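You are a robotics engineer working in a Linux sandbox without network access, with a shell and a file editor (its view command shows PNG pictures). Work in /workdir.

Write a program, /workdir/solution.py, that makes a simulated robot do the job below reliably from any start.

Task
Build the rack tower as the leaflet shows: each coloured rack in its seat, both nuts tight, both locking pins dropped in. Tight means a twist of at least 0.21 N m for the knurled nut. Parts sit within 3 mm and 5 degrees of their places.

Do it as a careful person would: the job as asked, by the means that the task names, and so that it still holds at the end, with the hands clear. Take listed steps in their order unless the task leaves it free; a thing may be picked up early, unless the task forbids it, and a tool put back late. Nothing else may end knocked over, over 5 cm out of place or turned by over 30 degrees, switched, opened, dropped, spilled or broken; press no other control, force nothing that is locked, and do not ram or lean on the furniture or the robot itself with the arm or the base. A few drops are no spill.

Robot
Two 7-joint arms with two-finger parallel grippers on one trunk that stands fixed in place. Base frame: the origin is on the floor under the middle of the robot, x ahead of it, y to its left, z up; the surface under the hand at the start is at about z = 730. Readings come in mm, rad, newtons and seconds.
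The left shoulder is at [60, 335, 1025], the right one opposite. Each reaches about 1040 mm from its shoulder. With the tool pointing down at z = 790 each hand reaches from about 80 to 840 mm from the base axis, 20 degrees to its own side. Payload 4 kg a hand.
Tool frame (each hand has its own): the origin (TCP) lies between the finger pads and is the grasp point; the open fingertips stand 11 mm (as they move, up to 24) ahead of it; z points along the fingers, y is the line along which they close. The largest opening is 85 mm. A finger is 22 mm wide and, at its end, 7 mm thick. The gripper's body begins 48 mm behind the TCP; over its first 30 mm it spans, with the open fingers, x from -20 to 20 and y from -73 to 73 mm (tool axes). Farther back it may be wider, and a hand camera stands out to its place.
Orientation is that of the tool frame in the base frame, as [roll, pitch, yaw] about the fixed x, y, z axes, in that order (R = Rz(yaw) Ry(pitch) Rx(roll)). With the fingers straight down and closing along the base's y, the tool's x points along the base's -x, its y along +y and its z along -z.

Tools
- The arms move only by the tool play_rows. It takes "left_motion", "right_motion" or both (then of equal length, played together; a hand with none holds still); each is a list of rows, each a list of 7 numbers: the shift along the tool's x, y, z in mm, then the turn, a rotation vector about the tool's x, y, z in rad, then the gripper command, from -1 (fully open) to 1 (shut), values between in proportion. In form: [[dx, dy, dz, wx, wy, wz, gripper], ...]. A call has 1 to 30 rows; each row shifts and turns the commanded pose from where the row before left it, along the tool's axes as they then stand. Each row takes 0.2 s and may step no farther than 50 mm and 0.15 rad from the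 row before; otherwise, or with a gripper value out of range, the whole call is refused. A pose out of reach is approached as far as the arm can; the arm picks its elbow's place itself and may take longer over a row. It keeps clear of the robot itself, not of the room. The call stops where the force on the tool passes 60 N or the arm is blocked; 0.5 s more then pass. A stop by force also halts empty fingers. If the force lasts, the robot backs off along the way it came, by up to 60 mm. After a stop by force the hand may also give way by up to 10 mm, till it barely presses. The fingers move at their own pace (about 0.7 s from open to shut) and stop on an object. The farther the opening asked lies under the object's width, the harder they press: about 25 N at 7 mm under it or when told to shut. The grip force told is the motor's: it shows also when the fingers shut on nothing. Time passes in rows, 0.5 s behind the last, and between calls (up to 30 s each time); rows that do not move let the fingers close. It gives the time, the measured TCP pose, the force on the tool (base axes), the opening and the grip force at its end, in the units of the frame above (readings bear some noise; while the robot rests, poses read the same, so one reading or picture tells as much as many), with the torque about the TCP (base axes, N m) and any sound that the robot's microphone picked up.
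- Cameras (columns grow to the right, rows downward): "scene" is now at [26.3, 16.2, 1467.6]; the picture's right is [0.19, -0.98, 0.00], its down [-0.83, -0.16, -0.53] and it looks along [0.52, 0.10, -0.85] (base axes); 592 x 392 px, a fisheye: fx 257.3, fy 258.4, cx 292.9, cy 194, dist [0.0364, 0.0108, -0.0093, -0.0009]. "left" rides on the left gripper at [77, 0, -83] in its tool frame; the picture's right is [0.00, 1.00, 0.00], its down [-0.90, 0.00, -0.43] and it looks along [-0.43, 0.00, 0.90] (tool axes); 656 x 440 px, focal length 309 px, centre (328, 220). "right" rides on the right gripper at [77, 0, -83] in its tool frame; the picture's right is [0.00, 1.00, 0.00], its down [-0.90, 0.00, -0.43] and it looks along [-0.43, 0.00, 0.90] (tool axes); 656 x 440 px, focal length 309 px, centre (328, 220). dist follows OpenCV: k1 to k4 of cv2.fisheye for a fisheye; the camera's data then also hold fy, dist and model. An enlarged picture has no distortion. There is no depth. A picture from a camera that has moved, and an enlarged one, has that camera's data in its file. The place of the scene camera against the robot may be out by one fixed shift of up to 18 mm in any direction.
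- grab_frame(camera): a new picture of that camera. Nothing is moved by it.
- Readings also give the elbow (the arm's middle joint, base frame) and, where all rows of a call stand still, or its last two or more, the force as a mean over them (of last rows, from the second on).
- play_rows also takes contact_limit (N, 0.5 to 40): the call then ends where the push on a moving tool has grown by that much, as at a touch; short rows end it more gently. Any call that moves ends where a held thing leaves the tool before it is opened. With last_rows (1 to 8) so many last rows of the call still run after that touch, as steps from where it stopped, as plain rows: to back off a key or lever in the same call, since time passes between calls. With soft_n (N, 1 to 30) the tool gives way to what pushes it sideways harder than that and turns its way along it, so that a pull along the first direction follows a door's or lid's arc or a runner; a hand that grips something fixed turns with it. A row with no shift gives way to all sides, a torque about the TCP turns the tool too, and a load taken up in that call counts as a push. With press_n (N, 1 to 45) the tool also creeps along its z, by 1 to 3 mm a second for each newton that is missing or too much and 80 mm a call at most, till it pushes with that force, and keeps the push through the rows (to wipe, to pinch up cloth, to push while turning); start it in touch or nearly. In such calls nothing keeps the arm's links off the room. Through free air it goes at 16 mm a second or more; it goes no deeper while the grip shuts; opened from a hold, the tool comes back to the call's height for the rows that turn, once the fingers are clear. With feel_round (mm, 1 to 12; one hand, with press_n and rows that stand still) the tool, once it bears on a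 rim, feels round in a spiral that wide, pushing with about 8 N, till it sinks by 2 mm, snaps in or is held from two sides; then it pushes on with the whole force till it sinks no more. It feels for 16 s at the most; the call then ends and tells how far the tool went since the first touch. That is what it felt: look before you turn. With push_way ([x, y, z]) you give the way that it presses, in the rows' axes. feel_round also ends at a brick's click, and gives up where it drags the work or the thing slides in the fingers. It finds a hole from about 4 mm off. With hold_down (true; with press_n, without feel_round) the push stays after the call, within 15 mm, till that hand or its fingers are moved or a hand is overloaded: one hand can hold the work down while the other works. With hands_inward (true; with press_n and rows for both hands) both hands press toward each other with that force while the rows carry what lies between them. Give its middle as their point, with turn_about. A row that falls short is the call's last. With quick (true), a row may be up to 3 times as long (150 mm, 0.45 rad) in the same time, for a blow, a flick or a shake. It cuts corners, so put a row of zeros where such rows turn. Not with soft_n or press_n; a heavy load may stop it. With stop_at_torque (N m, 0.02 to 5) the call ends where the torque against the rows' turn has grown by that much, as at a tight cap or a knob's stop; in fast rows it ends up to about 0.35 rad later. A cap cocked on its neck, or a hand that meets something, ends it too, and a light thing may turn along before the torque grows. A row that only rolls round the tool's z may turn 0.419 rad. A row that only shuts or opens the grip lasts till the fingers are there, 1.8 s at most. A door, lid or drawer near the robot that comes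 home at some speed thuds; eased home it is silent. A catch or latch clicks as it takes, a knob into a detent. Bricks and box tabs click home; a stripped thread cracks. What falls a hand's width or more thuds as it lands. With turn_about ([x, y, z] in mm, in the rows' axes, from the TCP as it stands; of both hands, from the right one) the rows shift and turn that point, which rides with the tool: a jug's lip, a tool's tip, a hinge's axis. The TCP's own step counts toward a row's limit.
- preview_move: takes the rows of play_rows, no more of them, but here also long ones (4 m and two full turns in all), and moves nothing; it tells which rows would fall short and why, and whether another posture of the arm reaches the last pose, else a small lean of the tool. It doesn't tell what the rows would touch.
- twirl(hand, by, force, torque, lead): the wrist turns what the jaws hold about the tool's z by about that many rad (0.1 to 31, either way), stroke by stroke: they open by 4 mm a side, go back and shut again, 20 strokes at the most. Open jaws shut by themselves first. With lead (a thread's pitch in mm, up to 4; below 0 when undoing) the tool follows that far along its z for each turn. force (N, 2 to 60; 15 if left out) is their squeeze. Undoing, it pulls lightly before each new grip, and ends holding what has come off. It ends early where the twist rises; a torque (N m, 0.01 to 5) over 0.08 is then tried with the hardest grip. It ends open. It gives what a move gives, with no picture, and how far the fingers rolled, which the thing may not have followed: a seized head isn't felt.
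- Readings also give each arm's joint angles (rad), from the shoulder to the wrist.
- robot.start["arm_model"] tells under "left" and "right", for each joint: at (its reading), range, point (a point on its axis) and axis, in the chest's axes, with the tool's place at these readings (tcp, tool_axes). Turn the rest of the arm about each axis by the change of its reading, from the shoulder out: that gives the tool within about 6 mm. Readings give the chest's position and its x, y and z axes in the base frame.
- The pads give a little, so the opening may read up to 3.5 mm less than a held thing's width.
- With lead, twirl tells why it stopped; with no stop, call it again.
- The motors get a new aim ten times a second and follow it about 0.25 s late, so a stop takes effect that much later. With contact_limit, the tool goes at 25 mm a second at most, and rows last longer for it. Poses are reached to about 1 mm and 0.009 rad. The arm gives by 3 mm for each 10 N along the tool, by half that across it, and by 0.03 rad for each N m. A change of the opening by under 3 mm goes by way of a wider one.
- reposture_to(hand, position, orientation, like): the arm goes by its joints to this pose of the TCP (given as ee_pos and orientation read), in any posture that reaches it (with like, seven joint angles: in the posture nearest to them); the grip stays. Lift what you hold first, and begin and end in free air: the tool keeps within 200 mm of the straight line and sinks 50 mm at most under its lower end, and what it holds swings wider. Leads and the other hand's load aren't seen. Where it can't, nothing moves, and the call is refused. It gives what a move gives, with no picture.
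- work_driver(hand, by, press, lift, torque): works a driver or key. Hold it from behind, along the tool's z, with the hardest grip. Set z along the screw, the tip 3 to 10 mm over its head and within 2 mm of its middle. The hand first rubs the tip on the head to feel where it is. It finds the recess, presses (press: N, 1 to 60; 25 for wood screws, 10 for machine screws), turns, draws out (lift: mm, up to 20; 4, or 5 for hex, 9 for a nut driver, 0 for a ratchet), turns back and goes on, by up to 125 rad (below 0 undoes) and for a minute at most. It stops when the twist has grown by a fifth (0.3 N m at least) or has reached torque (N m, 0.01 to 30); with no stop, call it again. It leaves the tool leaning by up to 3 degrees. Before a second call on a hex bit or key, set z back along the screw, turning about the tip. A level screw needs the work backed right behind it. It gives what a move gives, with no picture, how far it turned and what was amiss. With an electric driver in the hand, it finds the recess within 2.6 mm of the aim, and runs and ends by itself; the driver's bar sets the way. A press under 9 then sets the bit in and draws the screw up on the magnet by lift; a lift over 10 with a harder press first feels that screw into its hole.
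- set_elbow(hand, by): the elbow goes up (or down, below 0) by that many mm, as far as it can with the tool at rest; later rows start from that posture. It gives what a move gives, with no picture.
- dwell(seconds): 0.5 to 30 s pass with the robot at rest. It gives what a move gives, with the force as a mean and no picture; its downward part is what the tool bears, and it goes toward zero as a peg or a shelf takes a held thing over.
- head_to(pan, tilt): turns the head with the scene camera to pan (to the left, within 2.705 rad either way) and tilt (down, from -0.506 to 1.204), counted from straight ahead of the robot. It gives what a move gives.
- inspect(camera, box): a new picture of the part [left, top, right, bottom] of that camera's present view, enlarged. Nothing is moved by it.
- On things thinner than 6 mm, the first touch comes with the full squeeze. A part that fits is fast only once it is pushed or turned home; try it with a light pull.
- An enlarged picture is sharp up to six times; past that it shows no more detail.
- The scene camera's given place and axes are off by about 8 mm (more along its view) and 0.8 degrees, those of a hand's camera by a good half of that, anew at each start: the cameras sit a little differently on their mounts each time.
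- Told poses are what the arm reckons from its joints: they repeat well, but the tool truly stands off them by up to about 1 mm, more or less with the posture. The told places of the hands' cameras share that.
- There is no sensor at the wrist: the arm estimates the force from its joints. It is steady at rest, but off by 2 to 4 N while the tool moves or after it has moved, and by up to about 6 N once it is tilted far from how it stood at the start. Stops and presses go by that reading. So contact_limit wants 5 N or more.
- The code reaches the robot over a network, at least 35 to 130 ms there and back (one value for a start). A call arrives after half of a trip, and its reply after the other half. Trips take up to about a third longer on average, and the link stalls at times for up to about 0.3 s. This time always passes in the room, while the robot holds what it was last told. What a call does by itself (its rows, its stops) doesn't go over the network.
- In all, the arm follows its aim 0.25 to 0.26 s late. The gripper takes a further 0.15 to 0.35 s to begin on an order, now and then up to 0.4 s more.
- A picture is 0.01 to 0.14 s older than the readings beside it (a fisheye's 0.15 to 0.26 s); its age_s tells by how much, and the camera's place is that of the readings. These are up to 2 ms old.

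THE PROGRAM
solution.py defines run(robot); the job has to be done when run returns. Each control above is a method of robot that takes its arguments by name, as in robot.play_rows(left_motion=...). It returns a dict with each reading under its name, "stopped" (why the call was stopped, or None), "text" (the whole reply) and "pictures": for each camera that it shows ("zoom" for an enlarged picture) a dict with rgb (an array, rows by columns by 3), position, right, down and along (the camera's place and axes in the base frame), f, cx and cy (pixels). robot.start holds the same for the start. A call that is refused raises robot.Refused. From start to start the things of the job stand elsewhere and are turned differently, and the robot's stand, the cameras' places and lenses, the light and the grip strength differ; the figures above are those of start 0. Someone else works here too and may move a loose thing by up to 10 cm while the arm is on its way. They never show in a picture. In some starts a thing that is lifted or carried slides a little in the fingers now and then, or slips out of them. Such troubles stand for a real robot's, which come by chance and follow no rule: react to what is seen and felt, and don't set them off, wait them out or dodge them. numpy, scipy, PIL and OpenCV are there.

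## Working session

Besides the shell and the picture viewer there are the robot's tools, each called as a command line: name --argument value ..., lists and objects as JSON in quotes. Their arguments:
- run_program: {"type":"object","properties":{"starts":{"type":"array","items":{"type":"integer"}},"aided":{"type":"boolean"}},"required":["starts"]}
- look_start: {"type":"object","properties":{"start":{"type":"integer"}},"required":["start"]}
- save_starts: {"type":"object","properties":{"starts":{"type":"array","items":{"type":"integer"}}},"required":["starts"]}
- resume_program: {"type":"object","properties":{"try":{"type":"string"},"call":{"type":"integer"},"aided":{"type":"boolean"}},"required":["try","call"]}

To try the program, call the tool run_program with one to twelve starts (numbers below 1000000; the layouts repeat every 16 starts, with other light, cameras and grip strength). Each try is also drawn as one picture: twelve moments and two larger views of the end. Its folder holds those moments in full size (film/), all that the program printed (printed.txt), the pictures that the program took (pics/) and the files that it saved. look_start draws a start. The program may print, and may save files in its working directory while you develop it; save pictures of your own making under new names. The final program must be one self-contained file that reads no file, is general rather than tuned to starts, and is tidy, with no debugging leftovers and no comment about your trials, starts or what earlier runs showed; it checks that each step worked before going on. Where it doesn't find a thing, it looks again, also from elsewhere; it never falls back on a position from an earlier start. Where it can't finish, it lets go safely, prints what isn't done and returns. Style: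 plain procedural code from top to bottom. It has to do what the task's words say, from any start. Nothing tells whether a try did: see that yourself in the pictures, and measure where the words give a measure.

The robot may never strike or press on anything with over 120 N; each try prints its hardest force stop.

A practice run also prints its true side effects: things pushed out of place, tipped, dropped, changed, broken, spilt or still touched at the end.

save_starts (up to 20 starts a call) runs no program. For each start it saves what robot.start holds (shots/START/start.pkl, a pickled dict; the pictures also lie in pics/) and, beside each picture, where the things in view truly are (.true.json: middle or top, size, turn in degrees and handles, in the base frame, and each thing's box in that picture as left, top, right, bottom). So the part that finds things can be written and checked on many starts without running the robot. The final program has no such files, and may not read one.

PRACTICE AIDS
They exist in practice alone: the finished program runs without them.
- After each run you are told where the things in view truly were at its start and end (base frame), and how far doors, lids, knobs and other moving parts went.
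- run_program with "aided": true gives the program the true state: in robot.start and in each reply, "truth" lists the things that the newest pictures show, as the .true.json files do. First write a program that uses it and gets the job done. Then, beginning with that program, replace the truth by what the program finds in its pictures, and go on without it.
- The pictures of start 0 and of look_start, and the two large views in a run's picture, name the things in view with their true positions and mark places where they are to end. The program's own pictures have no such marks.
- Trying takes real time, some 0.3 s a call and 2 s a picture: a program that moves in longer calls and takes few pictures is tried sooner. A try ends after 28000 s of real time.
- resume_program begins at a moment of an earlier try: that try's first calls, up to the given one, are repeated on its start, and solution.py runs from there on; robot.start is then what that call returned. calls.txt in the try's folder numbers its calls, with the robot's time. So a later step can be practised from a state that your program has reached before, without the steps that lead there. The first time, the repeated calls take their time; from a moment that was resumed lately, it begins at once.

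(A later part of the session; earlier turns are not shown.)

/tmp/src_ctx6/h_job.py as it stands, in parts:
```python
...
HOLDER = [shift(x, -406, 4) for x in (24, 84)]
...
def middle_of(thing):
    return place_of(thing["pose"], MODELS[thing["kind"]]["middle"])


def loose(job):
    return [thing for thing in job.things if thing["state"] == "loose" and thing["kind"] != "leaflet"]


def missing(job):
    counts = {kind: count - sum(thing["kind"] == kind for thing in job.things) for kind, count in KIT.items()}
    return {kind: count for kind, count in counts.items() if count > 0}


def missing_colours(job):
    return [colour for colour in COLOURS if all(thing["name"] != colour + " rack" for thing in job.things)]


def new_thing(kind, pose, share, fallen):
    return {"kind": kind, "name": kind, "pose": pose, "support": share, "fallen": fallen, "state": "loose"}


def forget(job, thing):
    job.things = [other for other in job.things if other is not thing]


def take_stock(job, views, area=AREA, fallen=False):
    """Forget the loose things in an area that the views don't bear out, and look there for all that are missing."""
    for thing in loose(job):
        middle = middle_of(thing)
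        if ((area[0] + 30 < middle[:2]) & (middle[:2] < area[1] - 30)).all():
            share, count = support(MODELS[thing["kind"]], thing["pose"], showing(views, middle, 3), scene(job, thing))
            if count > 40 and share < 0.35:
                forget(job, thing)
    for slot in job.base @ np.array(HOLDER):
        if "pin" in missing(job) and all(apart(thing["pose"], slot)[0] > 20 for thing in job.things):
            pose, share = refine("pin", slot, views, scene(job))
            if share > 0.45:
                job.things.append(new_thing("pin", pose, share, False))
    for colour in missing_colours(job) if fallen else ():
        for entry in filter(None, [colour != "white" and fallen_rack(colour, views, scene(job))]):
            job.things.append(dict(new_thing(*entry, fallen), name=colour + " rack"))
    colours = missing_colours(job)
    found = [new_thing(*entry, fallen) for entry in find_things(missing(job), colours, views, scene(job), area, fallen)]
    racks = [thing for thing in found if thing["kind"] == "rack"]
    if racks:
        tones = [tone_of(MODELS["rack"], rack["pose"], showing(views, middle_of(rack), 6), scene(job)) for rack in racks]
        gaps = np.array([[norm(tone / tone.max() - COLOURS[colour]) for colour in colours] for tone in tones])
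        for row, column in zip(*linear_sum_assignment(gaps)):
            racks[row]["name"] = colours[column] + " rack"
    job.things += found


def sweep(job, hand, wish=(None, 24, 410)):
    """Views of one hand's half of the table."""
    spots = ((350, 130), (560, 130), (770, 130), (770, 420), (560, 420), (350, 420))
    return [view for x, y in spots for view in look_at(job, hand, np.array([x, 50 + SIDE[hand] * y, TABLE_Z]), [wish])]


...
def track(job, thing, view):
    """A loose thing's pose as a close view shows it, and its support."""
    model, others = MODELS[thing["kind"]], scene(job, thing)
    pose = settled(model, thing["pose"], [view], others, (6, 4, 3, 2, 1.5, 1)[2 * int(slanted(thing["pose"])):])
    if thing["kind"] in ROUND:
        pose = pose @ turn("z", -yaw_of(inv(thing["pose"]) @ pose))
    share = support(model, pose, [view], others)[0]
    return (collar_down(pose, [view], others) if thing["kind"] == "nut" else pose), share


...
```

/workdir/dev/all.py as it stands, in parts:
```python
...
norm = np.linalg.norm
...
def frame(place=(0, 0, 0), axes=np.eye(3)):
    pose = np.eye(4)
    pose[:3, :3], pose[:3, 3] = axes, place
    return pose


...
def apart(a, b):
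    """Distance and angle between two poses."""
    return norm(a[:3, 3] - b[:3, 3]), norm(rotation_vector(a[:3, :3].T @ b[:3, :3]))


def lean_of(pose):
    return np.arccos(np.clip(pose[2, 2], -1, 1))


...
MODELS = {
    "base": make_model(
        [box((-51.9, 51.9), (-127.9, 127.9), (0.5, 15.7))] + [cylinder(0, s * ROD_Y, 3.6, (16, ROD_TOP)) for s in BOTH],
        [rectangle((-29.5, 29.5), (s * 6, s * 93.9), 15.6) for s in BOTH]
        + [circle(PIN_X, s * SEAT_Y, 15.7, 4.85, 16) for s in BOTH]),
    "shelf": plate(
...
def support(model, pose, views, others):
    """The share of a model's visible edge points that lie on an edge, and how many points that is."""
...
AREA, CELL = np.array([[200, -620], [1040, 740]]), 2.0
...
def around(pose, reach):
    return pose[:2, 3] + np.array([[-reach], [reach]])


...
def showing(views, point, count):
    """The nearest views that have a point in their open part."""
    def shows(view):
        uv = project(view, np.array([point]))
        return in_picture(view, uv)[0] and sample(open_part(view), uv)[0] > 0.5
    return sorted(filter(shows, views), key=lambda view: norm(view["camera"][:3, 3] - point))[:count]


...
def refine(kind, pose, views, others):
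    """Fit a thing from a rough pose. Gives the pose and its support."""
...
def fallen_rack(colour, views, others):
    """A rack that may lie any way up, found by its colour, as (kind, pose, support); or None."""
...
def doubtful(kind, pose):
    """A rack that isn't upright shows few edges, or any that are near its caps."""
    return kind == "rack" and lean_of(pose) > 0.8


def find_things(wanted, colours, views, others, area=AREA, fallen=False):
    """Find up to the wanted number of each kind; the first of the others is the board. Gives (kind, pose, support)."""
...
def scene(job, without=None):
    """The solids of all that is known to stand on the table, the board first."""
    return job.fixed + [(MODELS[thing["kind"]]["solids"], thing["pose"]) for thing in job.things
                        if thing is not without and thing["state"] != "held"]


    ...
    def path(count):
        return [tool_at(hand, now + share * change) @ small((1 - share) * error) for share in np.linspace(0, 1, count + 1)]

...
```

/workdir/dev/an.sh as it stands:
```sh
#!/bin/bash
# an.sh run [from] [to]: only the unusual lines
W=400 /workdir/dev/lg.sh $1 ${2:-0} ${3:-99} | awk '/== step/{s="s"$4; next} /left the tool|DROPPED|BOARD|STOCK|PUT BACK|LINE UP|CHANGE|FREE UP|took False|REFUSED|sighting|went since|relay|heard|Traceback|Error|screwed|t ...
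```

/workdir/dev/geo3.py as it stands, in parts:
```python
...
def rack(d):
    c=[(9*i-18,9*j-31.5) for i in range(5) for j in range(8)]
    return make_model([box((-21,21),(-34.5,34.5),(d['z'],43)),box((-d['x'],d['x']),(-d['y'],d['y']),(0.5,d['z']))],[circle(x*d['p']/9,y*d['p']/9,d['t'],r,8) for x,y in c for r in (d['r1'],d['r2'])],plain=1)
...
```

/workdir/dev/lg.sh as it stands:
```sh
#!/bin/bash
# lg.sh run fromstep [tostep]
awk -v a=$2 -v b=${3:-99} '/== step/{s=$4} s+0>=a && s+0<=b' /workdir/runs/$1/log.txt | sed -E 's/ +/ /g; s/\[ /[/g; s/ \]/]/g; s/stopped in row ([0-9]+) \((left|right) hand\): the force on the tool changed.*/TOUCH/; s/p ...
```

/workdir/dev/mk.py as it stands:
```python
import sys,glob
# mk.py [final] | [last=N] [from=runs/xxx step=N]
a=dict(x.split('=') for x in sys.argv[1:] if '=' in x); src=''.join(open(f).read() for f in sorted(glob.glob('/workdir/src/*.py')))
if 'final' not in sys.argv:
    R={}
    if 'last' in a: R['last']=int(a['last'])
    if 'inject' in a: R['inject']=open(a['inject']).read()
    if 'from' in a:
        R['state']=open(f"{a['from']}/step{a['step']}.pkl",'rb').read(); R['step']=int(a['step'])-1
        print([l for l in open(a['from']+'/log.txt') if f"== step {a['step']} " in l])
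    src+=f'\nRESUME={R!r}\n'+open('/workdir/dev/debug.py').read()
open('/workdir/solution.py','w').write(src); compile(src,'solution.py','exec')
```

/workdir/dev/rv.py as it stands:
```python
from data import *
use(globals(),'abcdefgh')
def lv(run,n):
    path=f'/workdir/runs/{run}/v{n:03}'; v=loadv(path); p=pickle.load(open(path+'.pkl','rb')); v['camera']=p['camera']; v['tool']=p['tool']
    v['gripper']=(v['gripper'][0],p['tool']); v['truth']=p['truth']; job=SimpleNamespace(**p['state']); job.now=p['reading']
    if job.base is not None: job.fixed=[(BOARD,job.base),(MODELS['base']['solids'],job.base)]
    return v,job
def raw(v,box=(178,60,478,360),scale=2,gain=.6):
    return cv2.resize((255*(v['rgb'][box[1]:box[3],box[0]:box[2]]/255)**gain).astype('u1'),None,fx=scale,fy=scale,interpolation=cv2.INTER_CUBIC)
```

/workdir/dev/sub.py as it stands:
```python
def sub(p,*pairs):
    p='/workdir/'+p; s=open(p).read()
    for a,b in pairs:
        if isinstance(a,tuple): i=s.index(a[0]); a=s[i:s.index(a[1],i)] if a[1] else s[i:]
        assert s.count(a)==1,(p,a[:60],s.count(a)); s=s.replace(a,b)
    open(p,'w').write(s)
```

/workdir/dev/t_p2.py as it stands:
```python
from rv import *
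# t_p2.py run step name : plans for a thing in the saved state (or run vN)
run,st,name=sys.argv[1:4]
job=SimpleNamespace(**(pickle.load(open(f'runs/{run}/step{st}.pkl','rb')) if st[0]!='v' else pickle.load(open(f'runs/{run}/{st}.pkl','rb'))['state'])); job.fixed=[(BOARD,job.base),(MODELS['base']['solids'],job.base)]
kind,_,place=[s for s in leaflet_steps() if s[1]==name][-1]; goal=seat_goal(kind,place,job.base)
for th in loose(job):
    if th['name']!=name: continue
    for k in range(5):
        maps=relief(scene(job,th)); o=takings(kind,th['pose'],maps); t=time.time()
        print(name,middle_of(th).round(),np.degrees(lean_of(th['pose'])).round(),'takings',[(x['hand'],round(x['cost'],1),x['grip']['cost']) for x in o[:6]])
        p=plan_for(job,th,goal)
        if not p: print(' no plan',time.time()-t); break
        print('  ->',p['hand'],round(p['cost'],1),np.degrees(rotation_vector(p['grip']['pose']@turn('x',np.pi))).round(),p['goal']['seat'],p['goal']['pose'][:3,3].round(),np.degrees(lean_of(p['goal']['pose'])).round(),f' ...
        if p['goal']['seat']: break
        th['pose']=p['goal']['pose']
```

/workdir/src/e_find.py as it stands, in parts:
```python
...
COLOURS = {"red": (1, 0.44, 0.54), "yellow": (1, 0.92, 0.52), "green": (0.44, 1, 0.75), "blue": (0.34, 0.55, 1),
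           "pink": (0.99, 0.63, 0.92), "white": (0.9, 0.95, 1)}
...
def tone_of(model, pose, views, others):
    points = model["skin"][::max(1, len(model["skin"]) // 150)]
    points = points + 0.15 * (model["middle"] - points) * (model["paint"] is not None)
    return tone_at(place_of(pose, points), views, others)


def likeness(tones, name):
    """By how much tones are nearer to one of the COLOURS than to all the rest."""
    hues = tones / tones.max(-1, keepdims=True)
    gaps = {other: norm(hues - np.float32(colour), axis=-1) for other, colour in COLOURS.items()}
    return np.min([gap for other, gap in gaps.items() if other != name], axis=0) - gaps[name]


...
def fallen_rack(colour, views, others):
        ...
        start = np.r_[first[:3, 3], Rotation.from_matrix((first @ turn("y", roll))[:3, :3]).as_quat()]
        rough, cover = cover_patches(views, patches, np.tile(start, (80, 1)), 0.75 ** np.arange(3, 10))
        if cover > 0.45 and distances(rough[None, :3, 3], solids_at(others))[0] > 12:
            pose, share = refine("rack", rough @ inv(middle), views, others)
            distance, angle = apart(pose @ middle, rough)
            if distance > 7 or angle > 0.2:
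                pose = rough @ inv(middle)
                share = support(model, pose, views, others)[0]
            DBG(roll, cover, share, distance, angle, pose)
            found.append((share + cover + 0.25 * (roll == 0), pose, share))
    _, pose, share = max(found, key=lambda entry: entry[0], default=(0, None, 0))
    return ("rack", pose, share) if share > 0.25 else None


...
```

```bash
cd /workdir && python3 - <<'E'
import sys; sys.path.insert(0,'dev')
from sub import sub
sub('src/e_find.py',('''            DBG(roll, cover, share, distance, angle, pose)
''',''))
E
cat > /tmp/q.py <<'E'
import sys,re; sys.path.insert(0,'/workdir/dev')
from rv import *
out={}
for run in sorted(glob.glob('runs/01[2-4]_*')):
    if not os.path.exists(run+'/log.txt'): continue
    for l in open(run+'/log.txt'):
        m=re.match(r'\d+ +v(\d+) track (\w+) rack.*sup ([\d.]+)',l)
        if m and float(m[3])>.4:
            try: v,job=lv(run[5:],int(m[1]))
            except Exception as e: continue
            th=[t for t in job.things if t['name']==m[2]+' rack'][0]
            t=tone_of(MODELS['rack'],th['pose'],[v],scene(job,th)); L={c:likeness(t,c) for c in COLOURS}
            out.setdefault(m[2],[]).append((round(float(L[m[2]]),2),round(float(max(x for c,x in L.items() if c!=m[2])),2),run[5:],m[1]))
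for c,o in out.items(): print(c,len(o),sorted(o)[:4],'max other',max(x[1] for x in o))
E
python3 /tmp/q.py
```

```text
blue 41 [(0.41, -0.41, '012_start9', '27'), (0.46, -0.46, '013_start9', '29'), (0.48, -0.48, '013_start0', '33'), (0.5, -0.5, '012_start0', '44')] max other -0.41
red 37 [(-0.46, 0.13, '014_start4', '40'), (0.01, -0.01, '012_start11', '38'), (0.05, -0.05, '012_start11', '35'), (0.11, -0.11, '012_start11', '36')] max other 0.13
yellow 30 [(-0.16, 0.16, '014_start1', '57'), (-0.04, 0.04, '012_start11', '53'), (0.25, -0.25, '012_start11', '51'), (0.33, -0.33, '014_start3', '62')] max other 0.16
green 43 [(-0.35, 0.28, '013_start14', '160'), (0.1, -0.1, '013_start2', '79'), (0.17, -0.17, '014_start1', '62'), (0.2, -0.2, '013_start7', '53')] max other 0.28
white 20 [(0.08, -0.08, '014_start3', '99'), (0.1, -0.1, '012_start10', '70'), (0.19, -0.19, '012_start10', '68'), (0.19, -0.19, '012_start5', '85')] max other -0.08
pink 19 [(-0.12, 0.12, '014_start1', '95'), (0.23, -0.23, '012_start10', '73'), (0.23, -0.23, '014_start3', '102'), (0.25, -0.25, '013_start6', '68')] max other 0.12
```

```bash
cd /workdir && python3 - <<'E'
import sys; sys.path.insert(0,'dev')
from sub import sub
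sub('src/h_job.py',
(('def take_stock','def sweep'),'''def miscoloured(job, thing, views):
    """Whether another colour than its own plainly shows where a rack is thought to stand."""
    return (thing["kind"] == "rack" and lean_of(thing["pose"]) < 0.3
            and likeness(tone_of(MODELS["rack"], thing["pose"], views, scene(job, thing)), thing["name"][:-5]) < -0.2)


def named_racks(job, racks, views):
    """Those of some newly found racks that have one of the missing colours, named after it."""
    colours, costs = missing_colours(job), []
    for rack in racks:
        tone = tone_of(MODELS["rack"], rack["pose"], showing(views, middle_of(rack), 6), scene(job))
        trust = 1 + rack["support"] - 0.25 * doubtful("rack", rack["pose"])
        costs.append([(norm(tone / tone.max() - COLOURS[colour]) - trust) * (likeness(tone, colour) > -0.08)
                      for colour in colours])
    pairs = zip(*linear_sum_assignment(costs)) if racks else ()
    return [dict(racks[row], name=colours[column] + " rack") for row, column in pairs if costs[row][column] < 0]


def take_stock(job, views, area=AREA, fallen=False):
    """Forget the loose things in an area that the views don't bear out, and look there for all that are missing."""
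    for thing in loose(job):
        middle = middle_of(thing)
        if ((area[0] + 30 < middle[:2]) & (middle[:2] < area[1] - 30)).all():
            near = showing(views, middle, 3)
            share, count = support(MODELS[thing["kind"]], thing["pose"], near, scene(job, thing))
            if count > 40 and (share < 0.35 or miscoloured(job, thing, near)):
                forget(job, thing)
    for slot in job.base @ np.array(HOLDER):
        if "pin" in missing(job) and all(apart(thing["pose"], slot)[0] > 20 for thing in job.things):
            pose, share = refine("pin", slot, views, scene(job))
            if share > 0.45:
                job.things.append(new_thing("pin", pose, share, False))
    for colour in missing_colours(job) if fallen else ():
        for entry in filter(None, [colour != "white" and fallen_rack(colour, views, scene(job))]):
            job.things.append(dict(new_thing(*entry, fallen), name=colour + " rack"))
    found = [new_thing(*entry, fallen)
             for entry in find_things(missing(job), missing_colours(job), views, scene(job), area, fallen)]
    job.things += named_racks(job, [thing for thing in found if thing["kind"] == "rack"], views)
    job.things += [thing for thing in found if thing["kind"] != "rack"]


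'''),
('''    share = support(model, pose, [view], others)[0]
    return (collar''','''    share = support(model, pose, [view], others)[0] * (not miscoloured(job, thing, [view]))
    return (collar'''))
E
cat dev/t_find.py | head -40; cat > dev/t_ts.py <<'E'
from rv import *
# t_ts.py run:lastview:count:x,y:forgetname  : take_stock on recorded views
for c in sys.argv[1:]:
    run,n,k,p,name=c.split(':'); V=[lv(run,i) for i in range(int(n)-int(k)+1,int(n)+1)]; job=V[-1][1]; views=[v for v,_ in V]
    before=list(job.things); t0=time.time()
    take_stock(job,views,around(frame(np.r_[eval(p),0]),190),True)
    print(c,missing(job),f'{time.time()-t0:.0f}s',[f"{t['name']}{middle_of(t).round()}/{np.degrees(lean_of(t['pose'])):.0f}/{t['support']:.2f}" for t in job.things if all(t is not b for b in before)])
E
dev/par.sh dev/t_ts.py 014_start4:39:4:450,-170:x 014_start3:96:4:545,-92:x
```

```text
from data import *
use(globals(),'abcdef')
NAME={'shelf':'tower shelf','top plate':'tower top plate','rack':'half rack','spacer':'tower spacer','pin':'locking pin'}
for s in map(int,sys.argv[1:]):
    views,base,m=calibrated(s); B,truth=truth_of(s); out=f'{s}'
    others=[(BOARD,base),(MODELS['base']['solids'],base)]; t0=time.time()
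    f=find_things({'leaflet':1,'shelf':2,'top plate':1,'rack':6,'spacer':6,'nut':2},list(COLOURS),views,others); last=None; tones=[]
    for kind,p,sup in sorted(f,key=lambda e:e[0]):
        if kind!=last: out+=f' |{kind[:3]}'; last=kind
        T=[t for t in truth if NAME.get(kind,'?') in t['name']]; mid=place_of(p,MODELS[kind]['middle'])
        out+=f' {sup*100:.0f}'
        if kind=='nut' and lean_of(p)>.1: out+=f'[{np.degrees(lean_of(p)):.0f} {p[:2,2].round(1)}]'
        tone=tone_of(MODELS[kind],p,showing(views,mid,6),others)
        if T:
            t=min(T,key=lambda t:norm(mid-t['centre'])); d=norm(mid-t['centre']); out+='' if d<2.5 else f'(+{d:.0f})'
            if kind=='rack' and likeness(tone,t['name'].split()[0])<0.05: out+='COL'
            tones.append((t['name'],tone))
        else: tones.append((kind,tone))
    for x in (24,84):
        p,sup=refine('pin',base@shift(x,-406,4),views,others); out+=f' pin {sup*100:.0f}/{np.degrees(lean_of(p)):.0f}'
    print(out,f'n={len(f)} {time.time()-t0:.0f}s'); pickle.dump((f,tones),open(f'dev/cal/f{s}.pkl','wb'))
014_start4:39:4:450,-170:x {} 41s ['red rack[ 426. -194.  768.]/145/0.80', 'green rack[ 468. -231.  759.]/0/0.72', 'white rack[ 483. -111.  760.]/0/0.68']
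014_start3:96:4:545,-92:x {} 39s ['white rack[ 529. -166.  764.]/90/0.87']
```

```bash
cd /workdir
python3 dev/t_plan.py 2>&1 | tail -17 | cut -c1-150; python3 dev/mk.py
```

```text
(no output)
```

run_program --starts '[24,26,27,29,22,30]'

```text
start 24: the program ran to its end; ended at 1183 s after 498 calls; force stops 0; side effects: none; picture: runs/015_start24/film.png
truly, at the start (base frame, mm): blue half rack middle [350.0, -205.0, 758.0], turned 70.0 degrees; tower spacer middle [379.0, -82.0, 759.0], turned 85.0 degrees; red half rack middle [540.0, -120.0, 760.0], turned -90.0 degrees; tower spacer middle [323.0, -31.0, 751.0], turned -153.0 degrees; tower shelf middle [412.0, 380.0, 763.0], turned 85.0 degrees; yellow half rack middle [635.0, -120.0, 760.0], turned -90.0 degrees; tower spacer middle [689.0, 191.0, 759.0], turned 19.0 degrees; green half rack middle [477.0, -288.0, 760.0], turned -163.0 degrees; tower spacer middle [385.0, 180.0, 759.0], turned -145.0 degrees; tower shelf middle [544.0, 435.0, 763.0], turned 82.0 degrees; white half rack middle [731.0, -220.0, 756.0], turned -17.0 degrees; tower spacer middle [336.0, 274.0, 751.0], turned -174.0 degrees; pink half rack middle [445.0, -120.0, 760.0], turned -90.0 degrees; tower spacer middle [324.0, 72.0, 751.0], turned -45.0 degrees; tower top plate middle [704.0, 436.0, 759.0], turned 77.0 degrees; locking pin middle [594.0, -326.0, 831.0], turned -90.0 degrees
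truly, at the end (base frame, mm): blue half rack middle [570.0, 129.0, 770.0], turned -90.0 degrees; red half rack middle [570.0, 31.0, 770.0], turned 90.0 degrees; tower shelf middle [562.0, 80.0, 813.0], turned -90.0 degrees; yellow half rack middle [571.0, 130.0, 821.0], turned 90.0 degrees; green half rack middle [571.0, 31.0, 821.0], turned -90.0 degrees; tower shelf middle [561.0, 80.0, 864.0], turned -90.0 degrees; white half rack middle [571.0, 130.0, 872.0], turned 90.0 degrees; pink half rack middle [571.0, 29.0, 872.0], turned -90.0 degrees; tower top plate middle [561.0, 80.0, 918.0], turned -90.0 degrees; locking pin middle [533.0, 130.0, 835.0], turned -90.0 degrees; locking pin middle [533.0, 31.0, 835.0], turned -90.0 degrees; knurled nut middle [570.0, 192.0, 915.0], turned 57.0 degrees; knurled nut middle [570.0, -32.0, 915.0], turned 57.0 degrees
The tower is built.

start 26: the program ran to its end; ended at 1234 s after 566 calls; force stops 0; side effects: none; picture: runs/015_start26/film.png
truly, at the start (base frame, mm): blue half rack middle [482.0, -386.0, 760.0], turned -165.0 degrees; tower spacer middle [767.0, -100.0, 740.0], turned -94.0 degrees; red half rack middle [590.0, -170.0, 760.0], turned -90.0 degrees; tower spacer middle [508.0, 256.0, 759.0], turned -160.0 degrees; tower shelf middle [417.0, 263.0, 755.0], turned -93.0 degrees; yellow half rack middle [685.0, -170.0, 760.0], turned -90.0 degrees; tower spacer middle [394.0, -218.0, 751.0], turned -178.0 degrees; green half rack middle [620.0, -262.0, 760.0], turned -177.0 degrees; tower spacer middle [379.0, 16.0, 751.0], turned -49.0 degrees; tower shelf middle [586.0, 320.0, 763.0], turned -90.0 degrees; white half rack middle [724.0, -304.0, 760.0], turned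 -157.0 degrees; tower spacer middle [490.0, -198.0, 759.0], turned 81.0 degrees; pink half rack middle [427.0, -88.0, 760.0], turned 33.0 degrees; tower spacer middle [595.0, -373.0, 759.0], turned -53.0 degrees; tower top plate middle [785.0, 349.0, 756.0], turned -151.0 degrees; locking pin middle [644.0, -376.0, 831.0], turned -90.0 degrees
truly, at the end (base frame, mm): blue half rack middle [621.0, 80.0, 770.0], turned 90.0 degrees; red half rack middle [620.0, -19.0, 770.0], turned 90.0 degrees; tower spacer middle [620.0, 142.0, 826.0], turned -84.0 degrees; tower shelf middle [612.0, 29.0, 864.0], turned -90.0 degrees; yellow half rack middle [621.0, 79.0, 821.0], turned 90.0 degrees; tower spacer middle [620.0, 142.0, 775.0], turned -162.0 degrees; green half rack middle [621.0, -20.0, 821.0], turned -90.0 degrees; tower shelf middle [612.0, 30.0, 813.0], turned -90.0 degrees; white half rack middle [621.0, 80.0, 872.0], turned -90.0 degrees; pink half rack middle [620.0, -21.0, 872.0], turned -90.0 degrees; tower spacer middle [620.0, 142.0, 877.0], turned 23.0 degrees; tower top plate middle [612.0, 31.0, 918.0], turned -90.0 degrees; locking pin middle [582.0, 80.0, 835.0], turned -90.0 degrees; locking pin middle [582.0, -20.0, 835.0], turned -90.0 degrees; knurled nut middle [620.0, 142.0, 915.0], turned 85.0 degrees; knurled nut middle [620.0, -82.0, 915.0], turned -30.0 degrees
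The tower is built.

start 27: the program ran to its end; ended at 1203 s after 534 calls; force stops 0; side effects: none; picture: runs/015_start27/film.png
truly, at the start (base frame, mm): blue half rack middle [403.0, -277.0, 759.0], turned 174.0 degrees; tower spacer middle [382.0, 334.0, 740.0], turned 90.0 degrees; red half rack middle [544.0, -191.0, 760.0], turned -91.0 degrees; tower spacer middle [728.0, -35.0, 759.0], turned 57.0 degrees; tower shelf middle [481.0, 320.0, 763.0], turned -90.0 degrees; yellow half rack middle [863.0, -333.0, 752.0], turned 25.0 degrees; tower spacer middle [444.0, 124.0, 759.0], turned -114.0 degrees; green half rack middle [568.0, -387.0, 760.0], turned 44.0 degrees; tower spacer middle [379.0, 32.0, 740.0], turned 98.0 degrees; tower shelf middle [586.0, 320.0, 763.0], turned -90.0 degrees; white half rack middle [430.0, -361.0, 760.0], turned -168.0 degrees; tower spacer middle [737.0, -163.0, 759.0], turned 70.0 degrees; pink half rack middle [398.0, -55.0, 758.0], turned -17.0 degrees; tower spacer middle [475.0, -269.0, 759.0], turned 66.0 degrees; tower top plate middle [739.0, 385.0, 762.0], turned -92.0 degrees; locking pin middle [644.0, -376.0, 831.0], turned -90.0 degrees
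truly, at the end (base frame, mm): blue half rack middle [620.0, 80.0, 770.0], turned 90.0 degrees; red half rack middle [620.0, -20.0, 770.0], turned -90.0 degrees; tower shelf middle [612.0, 30.0, 813.0], turned -90.0 degrees; yellow half rack middle [620.0, 80.0, 821.0], turned 90.0 degrees; green half rack middle [621.0, -19.0, 821.0], turned -90.0 degrees; tower spacer middle [620.0, 143.0, 877.0], turned -155.0 degrees; tower shelf middle [611.0, 30.0, 864.0], turned -90.0 degrees; white half rack middle [620.0, 80.0, 872.0], turned 90.0 degrees; pink half rack middle [620.0, -19.0, 872.0], turned 90.0 degrees; tower spacer middle [620.0, 142.0, 826.0], turned 6.0 degrees; tower top plate middle [612.0, 31.0, 918.0], turned -90.0 degrees; locking pin middle [583.0, -19.0, 835.0], turned 16.0 degrees; locking pin middle [583.0, 80.0, 835.0], turned -78.0 degrees; knurled nut middle [620.0, -82.0, 915.0], turned -51.0 degrees; knurled nut middle [620.0, 142.0, 915.0], turned 65.0 degrees
The tower is built.

start 29: the program ran to its end; ended at 1178 s after 495 calls; force stops 0; side effects: none; picture: runs/015_start29/film.png
truly, at the start (base frame, mm): blue half rack middle [729.0, -306.0, 756.0], turned 145.0 degrees; tower spacer middle [343.0, 258.0, 751.0], turned 2.0 degrees; red half rack middle [394.0, -224.0, 760.0], turned -157.0 degrees; tower spacer middle [323.0, 212.0, 751.0], turned -132.0 degrees; tower shelf middle [431.0, 320.0, 763.0], turned -90.0 degrees; yellow half rack middle [635.0, -170.0, 760.0], turned -90.0 degrees; tower spacer middle [317.0, 55.0, 751.0], turned 127.0 degrees; green half rack middle [480.0, -354.0, 760.0], turned 119.0 degrees; tower spacer middle [729.0, -223.0, 740.0], turned 86.0 degrees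; tower shelf middle [536.0, 320.0, 763.0], turned -90.0 degrees; white half rack middle [587.0, -284.0, 760.0], turned -148.0 degrees; tower spacer middle [369.0, 120.0, 759.0], turned 150.0 degrees; pink half rack middle [401.0, -91.0, 760.0], turned -93.0 degrees; tower spacer middle [668.0, 47.0, 759.0], turned 29.0 degrees; tower top plate middle [641.0, 320.0, 766.0], turned -90.0 degrees; locking pin middle [594.0, -376.0, 831.0], turned -90.0 degrees
truly, at the end (base frame, mm): blue half rack middle [570.0, 80.0, 770.0], turned -90.0 degrees; tower spacer middle [570.0, 143.0, 877.0], turned -58.0 degrees; red half rack middle [570.0, -20.0, 770.0], turned -90.0 degrees; tower shelf middle [561.0, 30.0, 864.0], turned -90.0 degrees; yellow half rack middle [570.0, 80.0, 821.0], turned 90.0 degrees; tower spacer middle [570.0, 143.0, 826.0], turned 83.0 degrees; green half rack middle [570.0, -19.0, 821.0], turned 90.0 degrees; tower shelf middle [561.0, 31.0, 813.0], turned -90.0 degrees; white half rack middle [570.0, 81.0, 872.0], turned 90.0 degrees; pink half rack middle [570.0, -20.0, 872.0], turned -90.0 degrees; tower spacer middle [569.0, 142.0, 775.0], turned 99.0 degrees; tower top plate middle [560.0, 30.0, 918.0], turned -90.0 degrees; locking pin middle [532.0, 81.0, 835.0], turned 60.0 degrees; locking pin middle [532.0, -19.0, 835.0], turned -90.0 degrees; knurled nut middle [570.0, 142.0, 915.0], turned -92.0 degrees; knurled nut middle [570.0, -82.0, 915.0], turned -26.0 degrees
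The tower is built.

start 22: the program ran to its end; ended at 1184 s after 525 calls; force stops 0; side effects: none; picture: runs/015_start22/film.png
truly, at the start (base frame, mm): blue half rack middle [540.0, -285.0, 760.0], turned -90.0 degrees; tower spacer middle [718.0, 180.0, 740.0], turned 91.0 degrees; red half rack middle [633.0, -172.0, 760.0], turned -96.0 degrees; tower spacer middle [401.0, 10.0, 759.0], turned 153.0 degrees; tower shelf middle [431.0, 320.0, 763.0], turned -90.0 degrees; yellow half rack middle [726.0, -235.0, 755.0], turned 96.0 degrees; tower spacer middle [368.0, -68.0, 759.0], turned 106.0 degrees; green half rack middle [392.0, -275.0, 760.0], turned -180.0 degrees; tower spacer middle [686.0, -60.0, 759.0], turned -54.0 degrees; tower shelf middle [536.0, 320.0, 763.0], turned -90.0 degrees; white half rack middle [635.0, -285.0, 760.0], turned -90.0 degrees; tower spacer middle [370.0, 66.0, 759.0], turned 75.0 degrees; pink half rack middle [362.0, -180.0, 760.0], turned 3.0 degrees; tower spacer middle [448.0, -425.0, 740.0], turned 3.0 degrees; tower top plate middle [641.0, 320.0, 766.0], turned -90.0 degrees; locking pin middle [594.0, -376.0, 831.0], turned -90.0 degrees
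truly, at the end (base frame, mm): blue half rack middle [570.0, 79.0, 770.0], turned 90.0 degrees; red half rack middle [570.0, -19.0, 770.0], turned -90.0 degrees; tower shelf middle [561.0, 30.0, 864.0], turned -90.0 degrees; yellow half rack middle [570.0, 80.0, 821.0], turned 90.0 degrees; green half rack middle [569.0, -19.0, 821.0], turned -90.0 degrees; tower shelf middle [561.0, 30.0, 813.0], turned -90.0 degrees; white half rack middle [570.0, 79.0, 872.0], turned 90.0 degrees; pink half rack middle [570.0, -19.0, 872.0], turned 90.0 degrees; tower top plate middle [562.0, 30.0, 918.0], turned -90.0 degrees; locking pin middle [532.0, 80.0, 835.0], turned 60.0 degrees; locking pin middle [531.0, -21.0, 835.0], turned 0.0 degrees; knurled nut middle [570.0, -82.0, 915.0], turned -94.0 degrees; knurled nut middle [570.0, 142.0, 915.0], turned -138.0 degrees
The tower is built.

start 30: the program ran to its end; ended at 2259 s after 1306 calls; force stops 0; side effects: none; picture: runs/015_start30/film.png
truly, at the start (base frame, mm): blue half rack middle [415.0, -8.0, 760.0], turned -97.0 degrees; tower spacer middle [732.0, 185.0, 759.0], turned 16.0 degrees; red half rack middle [590.0, -74.0, 760.0], turned 22.0 degrees; tower spacer middle [370.0, 327.0, 751.0], turned -156.0 degrees; tower shelf middle [462.0, 526.0, 763.0], turned 86.0 degrees; yellow half rack middle [789.0, -160.0, 755.0], turned 154.0 degrees; tower spacer middle [373.0, 260.0, 751.0], turned -103.0 degrees; green half rack middle [420.0, -200.0, 760.0], turned -107.0 degrees; tower spacer middle [702.0, 23.0, 759.0], turned -159.0 degrees; tower shelf middle [586.0, 470.0, 763.0], turned -90.0 degrees; white half rack middle [576.0, -193.0, 760.0], turned -53.0 degrees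; tower spacer middle [779.0, -83.0, 740.0], turned -97.0 degrees; pink half rack middle [495.0, -20.0, 760.0], turned -90.0 degrees; tower spacer middle [421.0, 226.0, 759.0], turned -178.0 degrees; tower top plate middle [691.0, 470.0, 766.0], turned -90.0 degrees; locking pin middle [644.0, -226.0, 831.0], turned -90.0 degrees
truly, at the end (base frame, mm): blue half rack middle [618.0, 231.0, 770.0], turned -84.0 degrees; red half rack middle [628.0, 133.0, 770.0], turned -84.0 degrees; tower spacer middle [621.0, 66.0, 826.0], turned 124.0 degrees; tower shelf middle [603.0, 185.0, 914.0], turned -89.0 degrees; yellow half rack middle [618.0, 227.0, 824.0], turned -86.0 degrees; tower spacer middle [611.0, 293.0, 826.0], turned -92.0 degrees; green half rack middle [618.0, 126.0, 827.0], turned 92.0 degrees; tower spacer middle [702.0, 23.0, 759.0], turned -159.0 degrees; tower shelf middle [614.0, 180.0, 813.0], turned -84.0 degrees; white half rack middle [576.0, -193.0, 760.0], turned -53.0 degrees; tower spacer middle [779.0, -83.0, 740.0], turned -97.0 degrees; pink half rack middle [495.0, -20.0, 760.0], turned -90.0 degrees; tower spacer middle [611.0, 293.0, 775.0], turned -172.0 degrees; tower top plate middle [691.0, 470.0, 766.0], turned -90.0 degrees; locking pin middle [644.0, -228.0, 831.0], turned -89.0 degrees; locking pin middle [704.0, -227.0, 831.0], turned -89.0 degrees
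Not done: shelf, spacer, spacer, white rack, pink rack, top plate, nut, nut, pin, pin
```

```bash
cd /workdir; W=190 dev/an.sh 015_start30 | head -60
```

```text
 99 STOCK v20 20 views 54s {} spacer[369 328 751]/0/0.64 
 150 STOCK v24 4 views 1s {} spacer[370 328 751]/0/0.83 
s5 306 LINE UP failed, w 0.0
s5 306 PUT BACK, still held: True
s5 306 #187  F [0.9 -0.4 1.8] w 0.0 SLIP
s5 322 STOCK v42 4 views 16s {} shelf[586 470 763]/0/0.71 
s6 406 FELT: [0.2, 0.6, -79.8]
s6 430 BOARD [0.7 -1.2 0 0 0 -0.7]
s6 456 FELT: [-0.1, 5.6, -80.2]
s6 488 BOARD [0.5 2.3 0 0 0 0.4]
s7 519 #307  F [-2.7 -3 -0.3] w 0.0 SLIP heard: thud
s7 522 travel right False [612 62 971] [-29.9 53.2 -13.2 0.3 1.7 0.9] [0.6 0.59 -0.05 1.84 0.5 -0.24 -0.4]
s7 522 LINE UP failed, w 0.0
s7 522 PUT BACK, still held: True
s7 540 STOCK v64 4 views 2s {} spacer[525 233 748]/90/0.89 
s7 595 BOARD [-0.7 -2.4 0 0 0 -0.6]
s8 618 left 5.6 off [-0.6 0.6 5.6 0.3 -0.2 -0.1]
s8 624 left 5.1 off [0 0.7 5.1 0 -0.1 0]
s9 671 left 3.3 off [1.3 -0.5 3.3 0.1 -0.4 -0.3]
s9 678 left 3.7 off [0.4 -0.5 3.7 0.1 -0.4 0.3]
s9 708 left 4.0 off [0.4 0 4 0.1 -0.1 -0.1]
s9 714 left 4.2 off [0.5 -0.3 4.2 -0.1 -0.4 -0.1]
s9 744 left 4.4 off [1 -0.3 4.4 0 -0.4 -0.3]
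s9 751 left 4.4 off [0.4 -0.1 4.4 0.1 -0.1 0]
s9 770 took False w 75.1
s10 792 FELT: [-1.1, 7.7, -8.1] | stopped in row 2 (left hand): it sank and bears again, or is held from two sides; the commanded pose is now the measured one
s10 802 left 64.3 off [-1.6 5.2 64.4 -4 -0.1 0.2]
s10 808 FELT: [-2.0, 6.8, -8.2] | stopped in row 2 (left hand): it sank and bears again, or is held from two sides; the commanded pose is now the measured one
s10 817 left 64.4 off [-2 4.8 64.5 -3.8 -0.4 0.1]
s10 823 FELT: [-2.9, 7.0, -8.3] | stopped in row 2 (left hand): it sank and bears again, or is held from two sides; the commanded pose is now the measured one
s10 833 left 64.0 off [-2.6 4.8 64.2 -3.7 -0.9 -0.3]
s10 846 FELT: [-0.2, 7.8, -8.0] | stopped in row 2 (left hand): it sank and bears again, or is held from two sides; the commanded pose is now the measured one
s10 855 left 64.2 off [-0.6 4.9 64.2 -3.9 -0.2 0.8]
s10 868 PUT BACK, still held: False
s10 886 BOARD [-1.3 -0.4 0 0 0 -0.7]
s10 910 FELT: [-0.7, 8.1, -8.8] | stopped in row 2 (left hand): it sank and bears again, or is held from two sides; the commanded pose is now the measured one
s10 924 left 60.2 off [1.4 5.7 60.5 -4.4 -1.6 0.3]
s10 930 FELT: [0.2, 8.3, -8.5] | stopped in row 2 (left hand): it sank and bears again, or is held from two sides; the commanded pose is now the measured one
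s10 944 left 62.1 off [0.6 5.2 62.4 -4.3 -1.3 0.1]
s10 960 FELT: [1.6, 1.2, -0.2]
s10 978 left 69.3 off [1.5 0.2 69.4 0 -0.3 0.4]
s10 988 FELT: [-1.3, 7.5, -8.2] | stopped in row 2 (left hand): it sank and bears again, or is held from two sides; the commanded pose is now the measured one
s10 1002 left 60.9 off [-0.9 5.1 61 -3.7 -0.2 1.2]
s10 1015 PUT BACK, still held: False
s10 1029 BOARD [-0.7 1.8 0 0 0 -0.2]
s10 1055 FELT: [-2.8, 5.9, -8.5] | stopped in row 2 (left hand): it sank and bears again, or is held from two sides; the commanded pose is now the measured one
s10 1064 left 63.3 off [-1.9 3.6 63.6 -4 -1.5 0]
s10 1071 FELT: [-4.1, 6.5, -8.4] | stopped in row 2 (left hand): it sank and bears again, or is held from two sides; the commanded pose is now the measured one
s10 1080 left 63.2 off [-2.4 3.3 63.6 -4.1 -2.2 -0.4]
s10 1087 FELT: [-0.4, 6.4, -8.4] | stopped in row 2 (left hand): it sank and bears again, or is held from two sides; the commanded pose is now the measured one
s10 1094 left 62.1 off [-0.1 3.6 62.4 -4 -1.6 0.5]
s10 1100 FELT: [-1.4, 5.9, -8.1] | stopped in row 2 (left hand): it sank and bears again, or is held from two sides; the commanded pose is now the measured one
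s10 1106 left 62.2 off [-0.2 3.4 62.5 -4.3 -1.2 -0.2]
s10 1121 PUT BACK, still held: False
s10 1139 BOARD [0.3 3.6 0 0 0 0.3]
s10 1163 FELT: [-6.6, 6.7, -19.1] | stopped in row 2 (left hand): it sank and bears again, or is held from two sides; the commanded pose is now the measured one
s10 1172 left 48.3 off [-2.1 2 49.2 -9.1 -3.9 0.8]
s10 1187 FELT: [-2.8, 6.5, -17.4] | stopped in row 2 (left hand): it sank and bears again, or is held from two sides; the commanded pose is now the measured one
s10 1198 left 43.7 off [0 1 44.7 -9.5 -4.3 0.7]
s10 1217 FELT: [-4.7, 3.5, -9.9] | stopped in row 2 (left hand): it sank and bears again, or is held from two sides; the commanded pose is now the measured one
```

```bash
cd /workdir && for s in 22 24 26 27 29; do echo "--- $s"; W=150 dev/an.sh 015_start$s | grep -v "STOCK v20\|sighting"; done
```

```text
--- 22
s12 476 take spacer [696 179 740] left cost 5.0 lean [87 -27 -27] relay [389 5 748]
s12 502 STOCK v62 4 views 1s {} spacer[717 179 740]/90/0.91 
s12 502 took False w 85.2
s12 502 take spacer [696 179 740] left cost 5.0 lean [87 27 27] relay [389 5 748]
s12 545 FELT: [-0.3, -0.3, -0.8]
s12 584 BOARD [0 0 0 0 0 0]
s16 696 STOCK v84 4 views 2s {} nut[405 66 747]/0/0.79 
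s16 696 took False w 84.8
s16 716 left 7.0 off [-0.1 -0.2 7 0 -0.2 0.3]
s16 895 screwed True 1.6
s17 915 left 7.6 off [-0.5 -0.1 7.6 -0.2 -0.3 -0.2]
s17 1102 screwed True 0.5
--- 24
s1 145 CHANGE POSTURE right [1.44 0.85 0.04 0.69 0.84 1.5 -2.23] [1.43 1.17 0 0.95 0.87 1.53 -2.23]
s1 147 CHANGE POSTURE right [1.44 0.85 0.05 0.7 0.83 1.5 -2.23] [1.43 1.17 0 0.95 0.87 1.53 -2.23]
s1 147 travel right False [375 186 845] [14 96.7 265.5 33.9 -5.2 0.1] [1.44 0.85 0.05 0.7 0.83 1.5 -2.23]
s1 147 took False w 42.5
s5 341 BOARD [0 0 0 0 0 0]
s10 499 FELT: [-1.1, -0.7, -56.8] | stopped in row 2 (left hand): it sank and bears again, or is held from two sides; the commanded pose is now the me
s10 526 BOARD [0 0 0 0 0 0]
s16 689 FELT: [0.0, 0.1, -0.7]
s16 707 left 6.6 off [-0.7 -0.2 6.6 -0.2 -0.2 1.3]
s16 886 screwed True 0.1
s16 903 BOARD [0 0 0 0 0 0]
s17 926 left 7.3 off [-0.2 -0.1 7.3 0.3 -0.1 0]
s17 1112 screwed True 1.3
--- 26
s1 163 FELT: [-1.0, -0.1, -80.3]
s1 195 BOARD [0 0 0 0 0 0]
s2 253 BOARD [0 0 0 0 0 0]
s6 366 took False w 42.2
s6 389 FELT: [-0.4, 0.6, -79.9]
s6 417 BOARD [0 0 0 0 0 0]
s11 570 FELT: [-1.5, -0.6, -62.6] | stopped in row 2 (left hand): it sank and bears again, or is held from two sides; the commanded pose is now the me
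s11 592 BOARD [0 0 0 0 0 0]
s12 594 take spacer [746 -99 740] right cost 5.7 lean [0 68 0] relay [446 -10 748]
s12 654 FELT: [-0.5, 0.5, -47.2] | stopped in row 2 (left hand): it sank and bears again, or is held from two sides; the commanded pose is now the mea
s12 675 BOARD [0 0 0 0 0 0]
s15 758 left 7.0 off [-1.1 -0.4 7 -0.1 -0.2 -0.1]
s16 788 left 7.0 off [-0.8 -0.5 7 -0.3 0.2 0.1]
s16 964 screwed True 1.2
s17 990 left 6.8 off [-0.5 0.1 6.8 0 -0.1 0]
s17 1167 screwed True 3.1
--- 27
s4 259 STOCK v34 4 views 1s {} red rack[536 -256 759]/0/0.75 
s4 259 took False w 85.2
s12 516 #320  F [4.6 -1.3 0.3] w 0.0 SLIP
s12 520 travel right False [612 -65 968] [-102.3 253.8 -116.3 -63.4 69.3 100.6] [1.12 1.13 -0.14 0.88 0.93 1.34 0.02]
s12 520 LINE UP failed, w 0.0
s12 520 PUT BACK, still held: True
s12 538 STOCK v63 4 views 2s {} spacer[526 290 748]/90/0.95 
s15 632 take top plate [741 386 740] left cost 4.7 lean [19 -19 -89] relay [461 31 738]
s15 645 #403  F [-1.1 -2 -1.3] w 0.0 SLIP
s15 647 travel left False [454 30 818] [263.6 228.2 152.3 4.6 14.7 -1.3] [0.14 0.81 -0.02 0.9 0.11 1.29 1.43]
s15 647 LINE UP failed, w 0.0
s15 647 PUT BACK, still held: True
s15 667 STOCK v77 4 views 12s {} top plate[738 366 761]/16/0.82 
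s15 667 take top plate [741 365 740] left cost 4.3 lean [-9 -9 90] relay [461 31 738]
s15 700 left 5.2 off [0.9 0.5 5.2 -0.3 0 0.3]
s16 738 left 6.8 off [-0.2 -0.2 6.8 0 -0.1 -0.2]
s16 917 screwed True 0.7
s17 945 left 7.9 off [-0.6 -0.3 7.9 0 0 0]
s17 1135 screwed True 1.6
--- 29
s9 417 #244  F [0.8 0.7 1.2] w 0.0 SLIP
s9 420 travel right False [570 -17 868] [-32.7 -258.2 27.7 4.4 -0.8 -104.1] [-0.12 0.67 -0.29 1.46 0.09 1.17 -0.41]
s9 420 LINE UP failed, w 0.0
s9 420 PUT BACK, still held: True
s9 437 STOCK v50 4 views 5s {} green rack[518 -340 760]/0/0.80 
s10 488 FELT: [-0.6, 0.8, -0.2]
s10 526 BOARD [0 0 0 0 0 0]
s11 559 STOCK v64 4 views 1s {} spacer[342 258 751]/0/0.86 
s11 559 took False w 85.2
s16 714 left 7.1 off [0.3 -0.6 7.1 0.1 -0.1 0]
s16 892 screwed True 0.4
s17 920 left 7.2 off [-0.4 0.4 7.2 -0.2 0 0.2]
s17 1109 screwed True 0.4
```

```bash
cd /workdir && W=230 dev/lg.sh 015_start30 5 8 | grep -v "travel .* True" | cut -c1-260 | head -80
```

```text
294 == step 5 call 179 ('shelf', 'shelf', (0, 0, 58))
294 take shelf [594 471 745] left cost 0.0 lean [0 0 0] seat
299 v38 track shelf [594 471 745] [-0.4 0 0 0 0 0] sup 0.70 
299 #184 c12 F [-0.1 -0.1 1.7] w 27.3 
306 took True w 0.0
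306 LINE UP failed, w 0.0
306 PUT BACK, still held: True
306 #187 play_rows {} F [0.9 -0.4 1.8] w 0.0 stopped in row 1 (left hand): the held thing left the tool; the commanded pose is now the measured one
322 STOCK v42 4 views 16s {} shelf[586 470 763]/0/0.71 
322 take shelf [595 470 745] left cost 0.4 lean [-23 0 178] seat
345 v43 track shelf [595 470 745] [1.2 -0.2 0 0 0 0] sup 0.62 
345 #208 c12 F [0 0.7 0.7] w 26.7 
351 took True w 6.1
364 v44 in_hand [-0.1 -0.1 -0.5 0.1 -0.4 -0.1] sup 0.59 0.8s 
364 seat [1.21 -0.43 0]
366 #218 c10 F [2.6 1.3 2.8] w 6.1 
372 left 0.2 off [-0.6 0.3 0.2 0 0.3 -0.2]
376 v45 seat check False [0.5 -0.5 -0.1 0 0 -0.2] sup 0.68 
376 == step 6 call 222 ('spacer', 'spacer', (0, 112, 67))
376 take spacer [372 261 730] right cost 1.3 lean [0 -55 0] seat
391 v46 track spacer [372 261 730] [0.3 -1.1 0 0 0 0] sup 0.86 
391 #229 c12 F [-4.4 1.1 -0.2] w 42.0 
397 took True w 20.0
402 v47 in_hand [0.5 0.1 -0.2 0 -0.5 0] sup 0.89 0.0s 
402 seat [0.37 -0.52 0]
404 #237 c10 F [-3.2 1.4 -2.1] w 20.0 TOUCH
406 #238 play_rows {'press_n': 12, 'feel_round': 4, 'push_way': [-0.8237534652589851, -0.0009029516578624164, 0.5669474518437467]} F [-0.9 8.8 -1.8] w 19.1 
406 TEXT right joints allow a turn about the tool's z of: [6.283, -5.934] | the right tool went since the first touch: [0.2, 0.6, -79.8]
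415 #239 c10 F [-3.8 -0.8 -1] w 19.1 TOUCH
418 left 0.9 off [0.2 4.1 0.9 3.4 -1.9 1.6]
430 BOARD [0.7 -1.2 0 0 0 -0.7]
431 v51 seat check False [-1.2 4.8 0 0 -0.1 0] sup 0.86 
431 take spacer [621 296 805] left cost 1.2 lean [0 -55 0] seat
444 v52 track spacer [621 296 805] [0.7 -0.2 -0.1 0 0.1 0] sup 0.66 
444 #262 c12 F [1.5 -0.1 0.1] w 42.3 
450 took True w 19.1
453 v53 in_hand [-1.2 -0.2 -0.2 0 0.7 0] sup 0.86 0.0s 
453 seat [-0.99 0.03 0]
454 #270 c10 F [0.8 0.1 2.4] w 19.1 TOUCH
456 #271 play_rows {'press_n': 12, 'feel_round': 4, 'push_way': [-0.8151568910731665, 0.0003432887809957652, 0.579240127312277]} F [1.8 0.9 0.9] w 19.1 
456 TEXT left joints allow a turn about the tool's z of: [1.92, -5.411] | the left tool went since the first touch: [-0.1, 5.6, -80.2]
467 #272 c10 F [3.2 -0.3 4.7] w 19.1 
469 left -0.5 off [0 5.5 -0.5 0 0.3 -0.3]
488 BOARD [0.5 2.3 0 0 0 0.4]
498 v59 seat check False [-1.3 2.9 2 -0.6 -0.6 0] sup 0.46 
498 == step 7 call 296 ('spacer', 'spacer', (0, -112, 67))
498 take spacer [370 328 730] right cost 1.2 lean [0 -55 0] seat
511 v60 track spacer [370 328 730] [-0.4 -0.9 0 0 0 0] sup 0.86 
511 #303 c12 F [-4.9 0.6 -1.6] w 42.0 
519 took True w 18.8
519 #307 play_rows {} F [-2.7 -3 -0.3] w 0.0 stopped in row 12 (right hand): the held thing left the tool; the commanded pose is now the measured one heard: thud
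522 travel right False [612 62 971] [-29.9 53.2 -13.2 0.3 1.7 0.9] [0.6 0.59 -0.05 1.84 0.5 -0.24 -0.4]
522 LINE UP failed, w 0.0
522 PUT BACK, still held: True
540 STOCK v64 4 views 2s {} spacer[525 233 748]/90/0.89 
540 take spacer [513 216 748] right cost 1.4 lean [0 -55 0] seat
551 v65 track spacer [537 250 748] [-0.9 -1 0 0 0 -0.4] sup 0.84 
551 #329 c12 F [-3 0.7 -0.3] w 40.0 
557 took True w 20.0
564 v66 in_hand [0.2 -0.1 -0.2 0 0.4 0] sup 0.89 0.0s 
564 seat [-0.21 0.26 0]
565 #337 c10 F [-4.2 0.4 -2.2] w 19.7 TOUCH
567 #338 play_rows {'press_n': 12, 'feel_round': 4, 'push_way': [-0.8180428907109561, 0.0009160258255870857, 0.57515649162115]} F [-4 0.4 -1.7] w 19.7 
567 TEXT right joints allow a turn about the tool's z of: [5.76, -5.76]
580 #339 c10 F [-6.1 0.3 3.1] w 19.1 
582 left 1.3 off [-0.4 0.2 1.3 0.3 0 -0.1]
595 BOARD [-0.7 -2.4 0 0 0 -0.6]
597 v70 seat check False [1.5 2.8 0 0 0.1 0] sup 0.72 
597 == step 8 call 355 ('rack', 'yellow rack', (0, 50, 63))
597 take yellow rack [787 -159 735] right cost 0.6 lean [20 -20 88] seat
602 v71 track yellow rack [787 -159 735] [-0.1 -0.8 0 0 0 -0.3] sup 0.80 
602 #360 c12 F [-1.6 -1 1.9] w 75.1 
608 took True w 52.8
615 v72 in_hand [0.2 0 -0.1 0 0 0] sup 0.79 0.0s 
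615 seat [0.19 -0.48 0]
616 #368 c10 F [-2.7 2.6 7.3] w 52.8 
618 left 5.6 off [-0.6 0.6 5.6 0.3 -0.2 -0.1]
621 v73 in_hand [-0.1 0 0.1 0 -0.3 0] sup 0.78 0.0s 
621 seat [0.28 -0.43 0]
622 #374 c10 F [-3.8 1 8.5] w 52.8 
```

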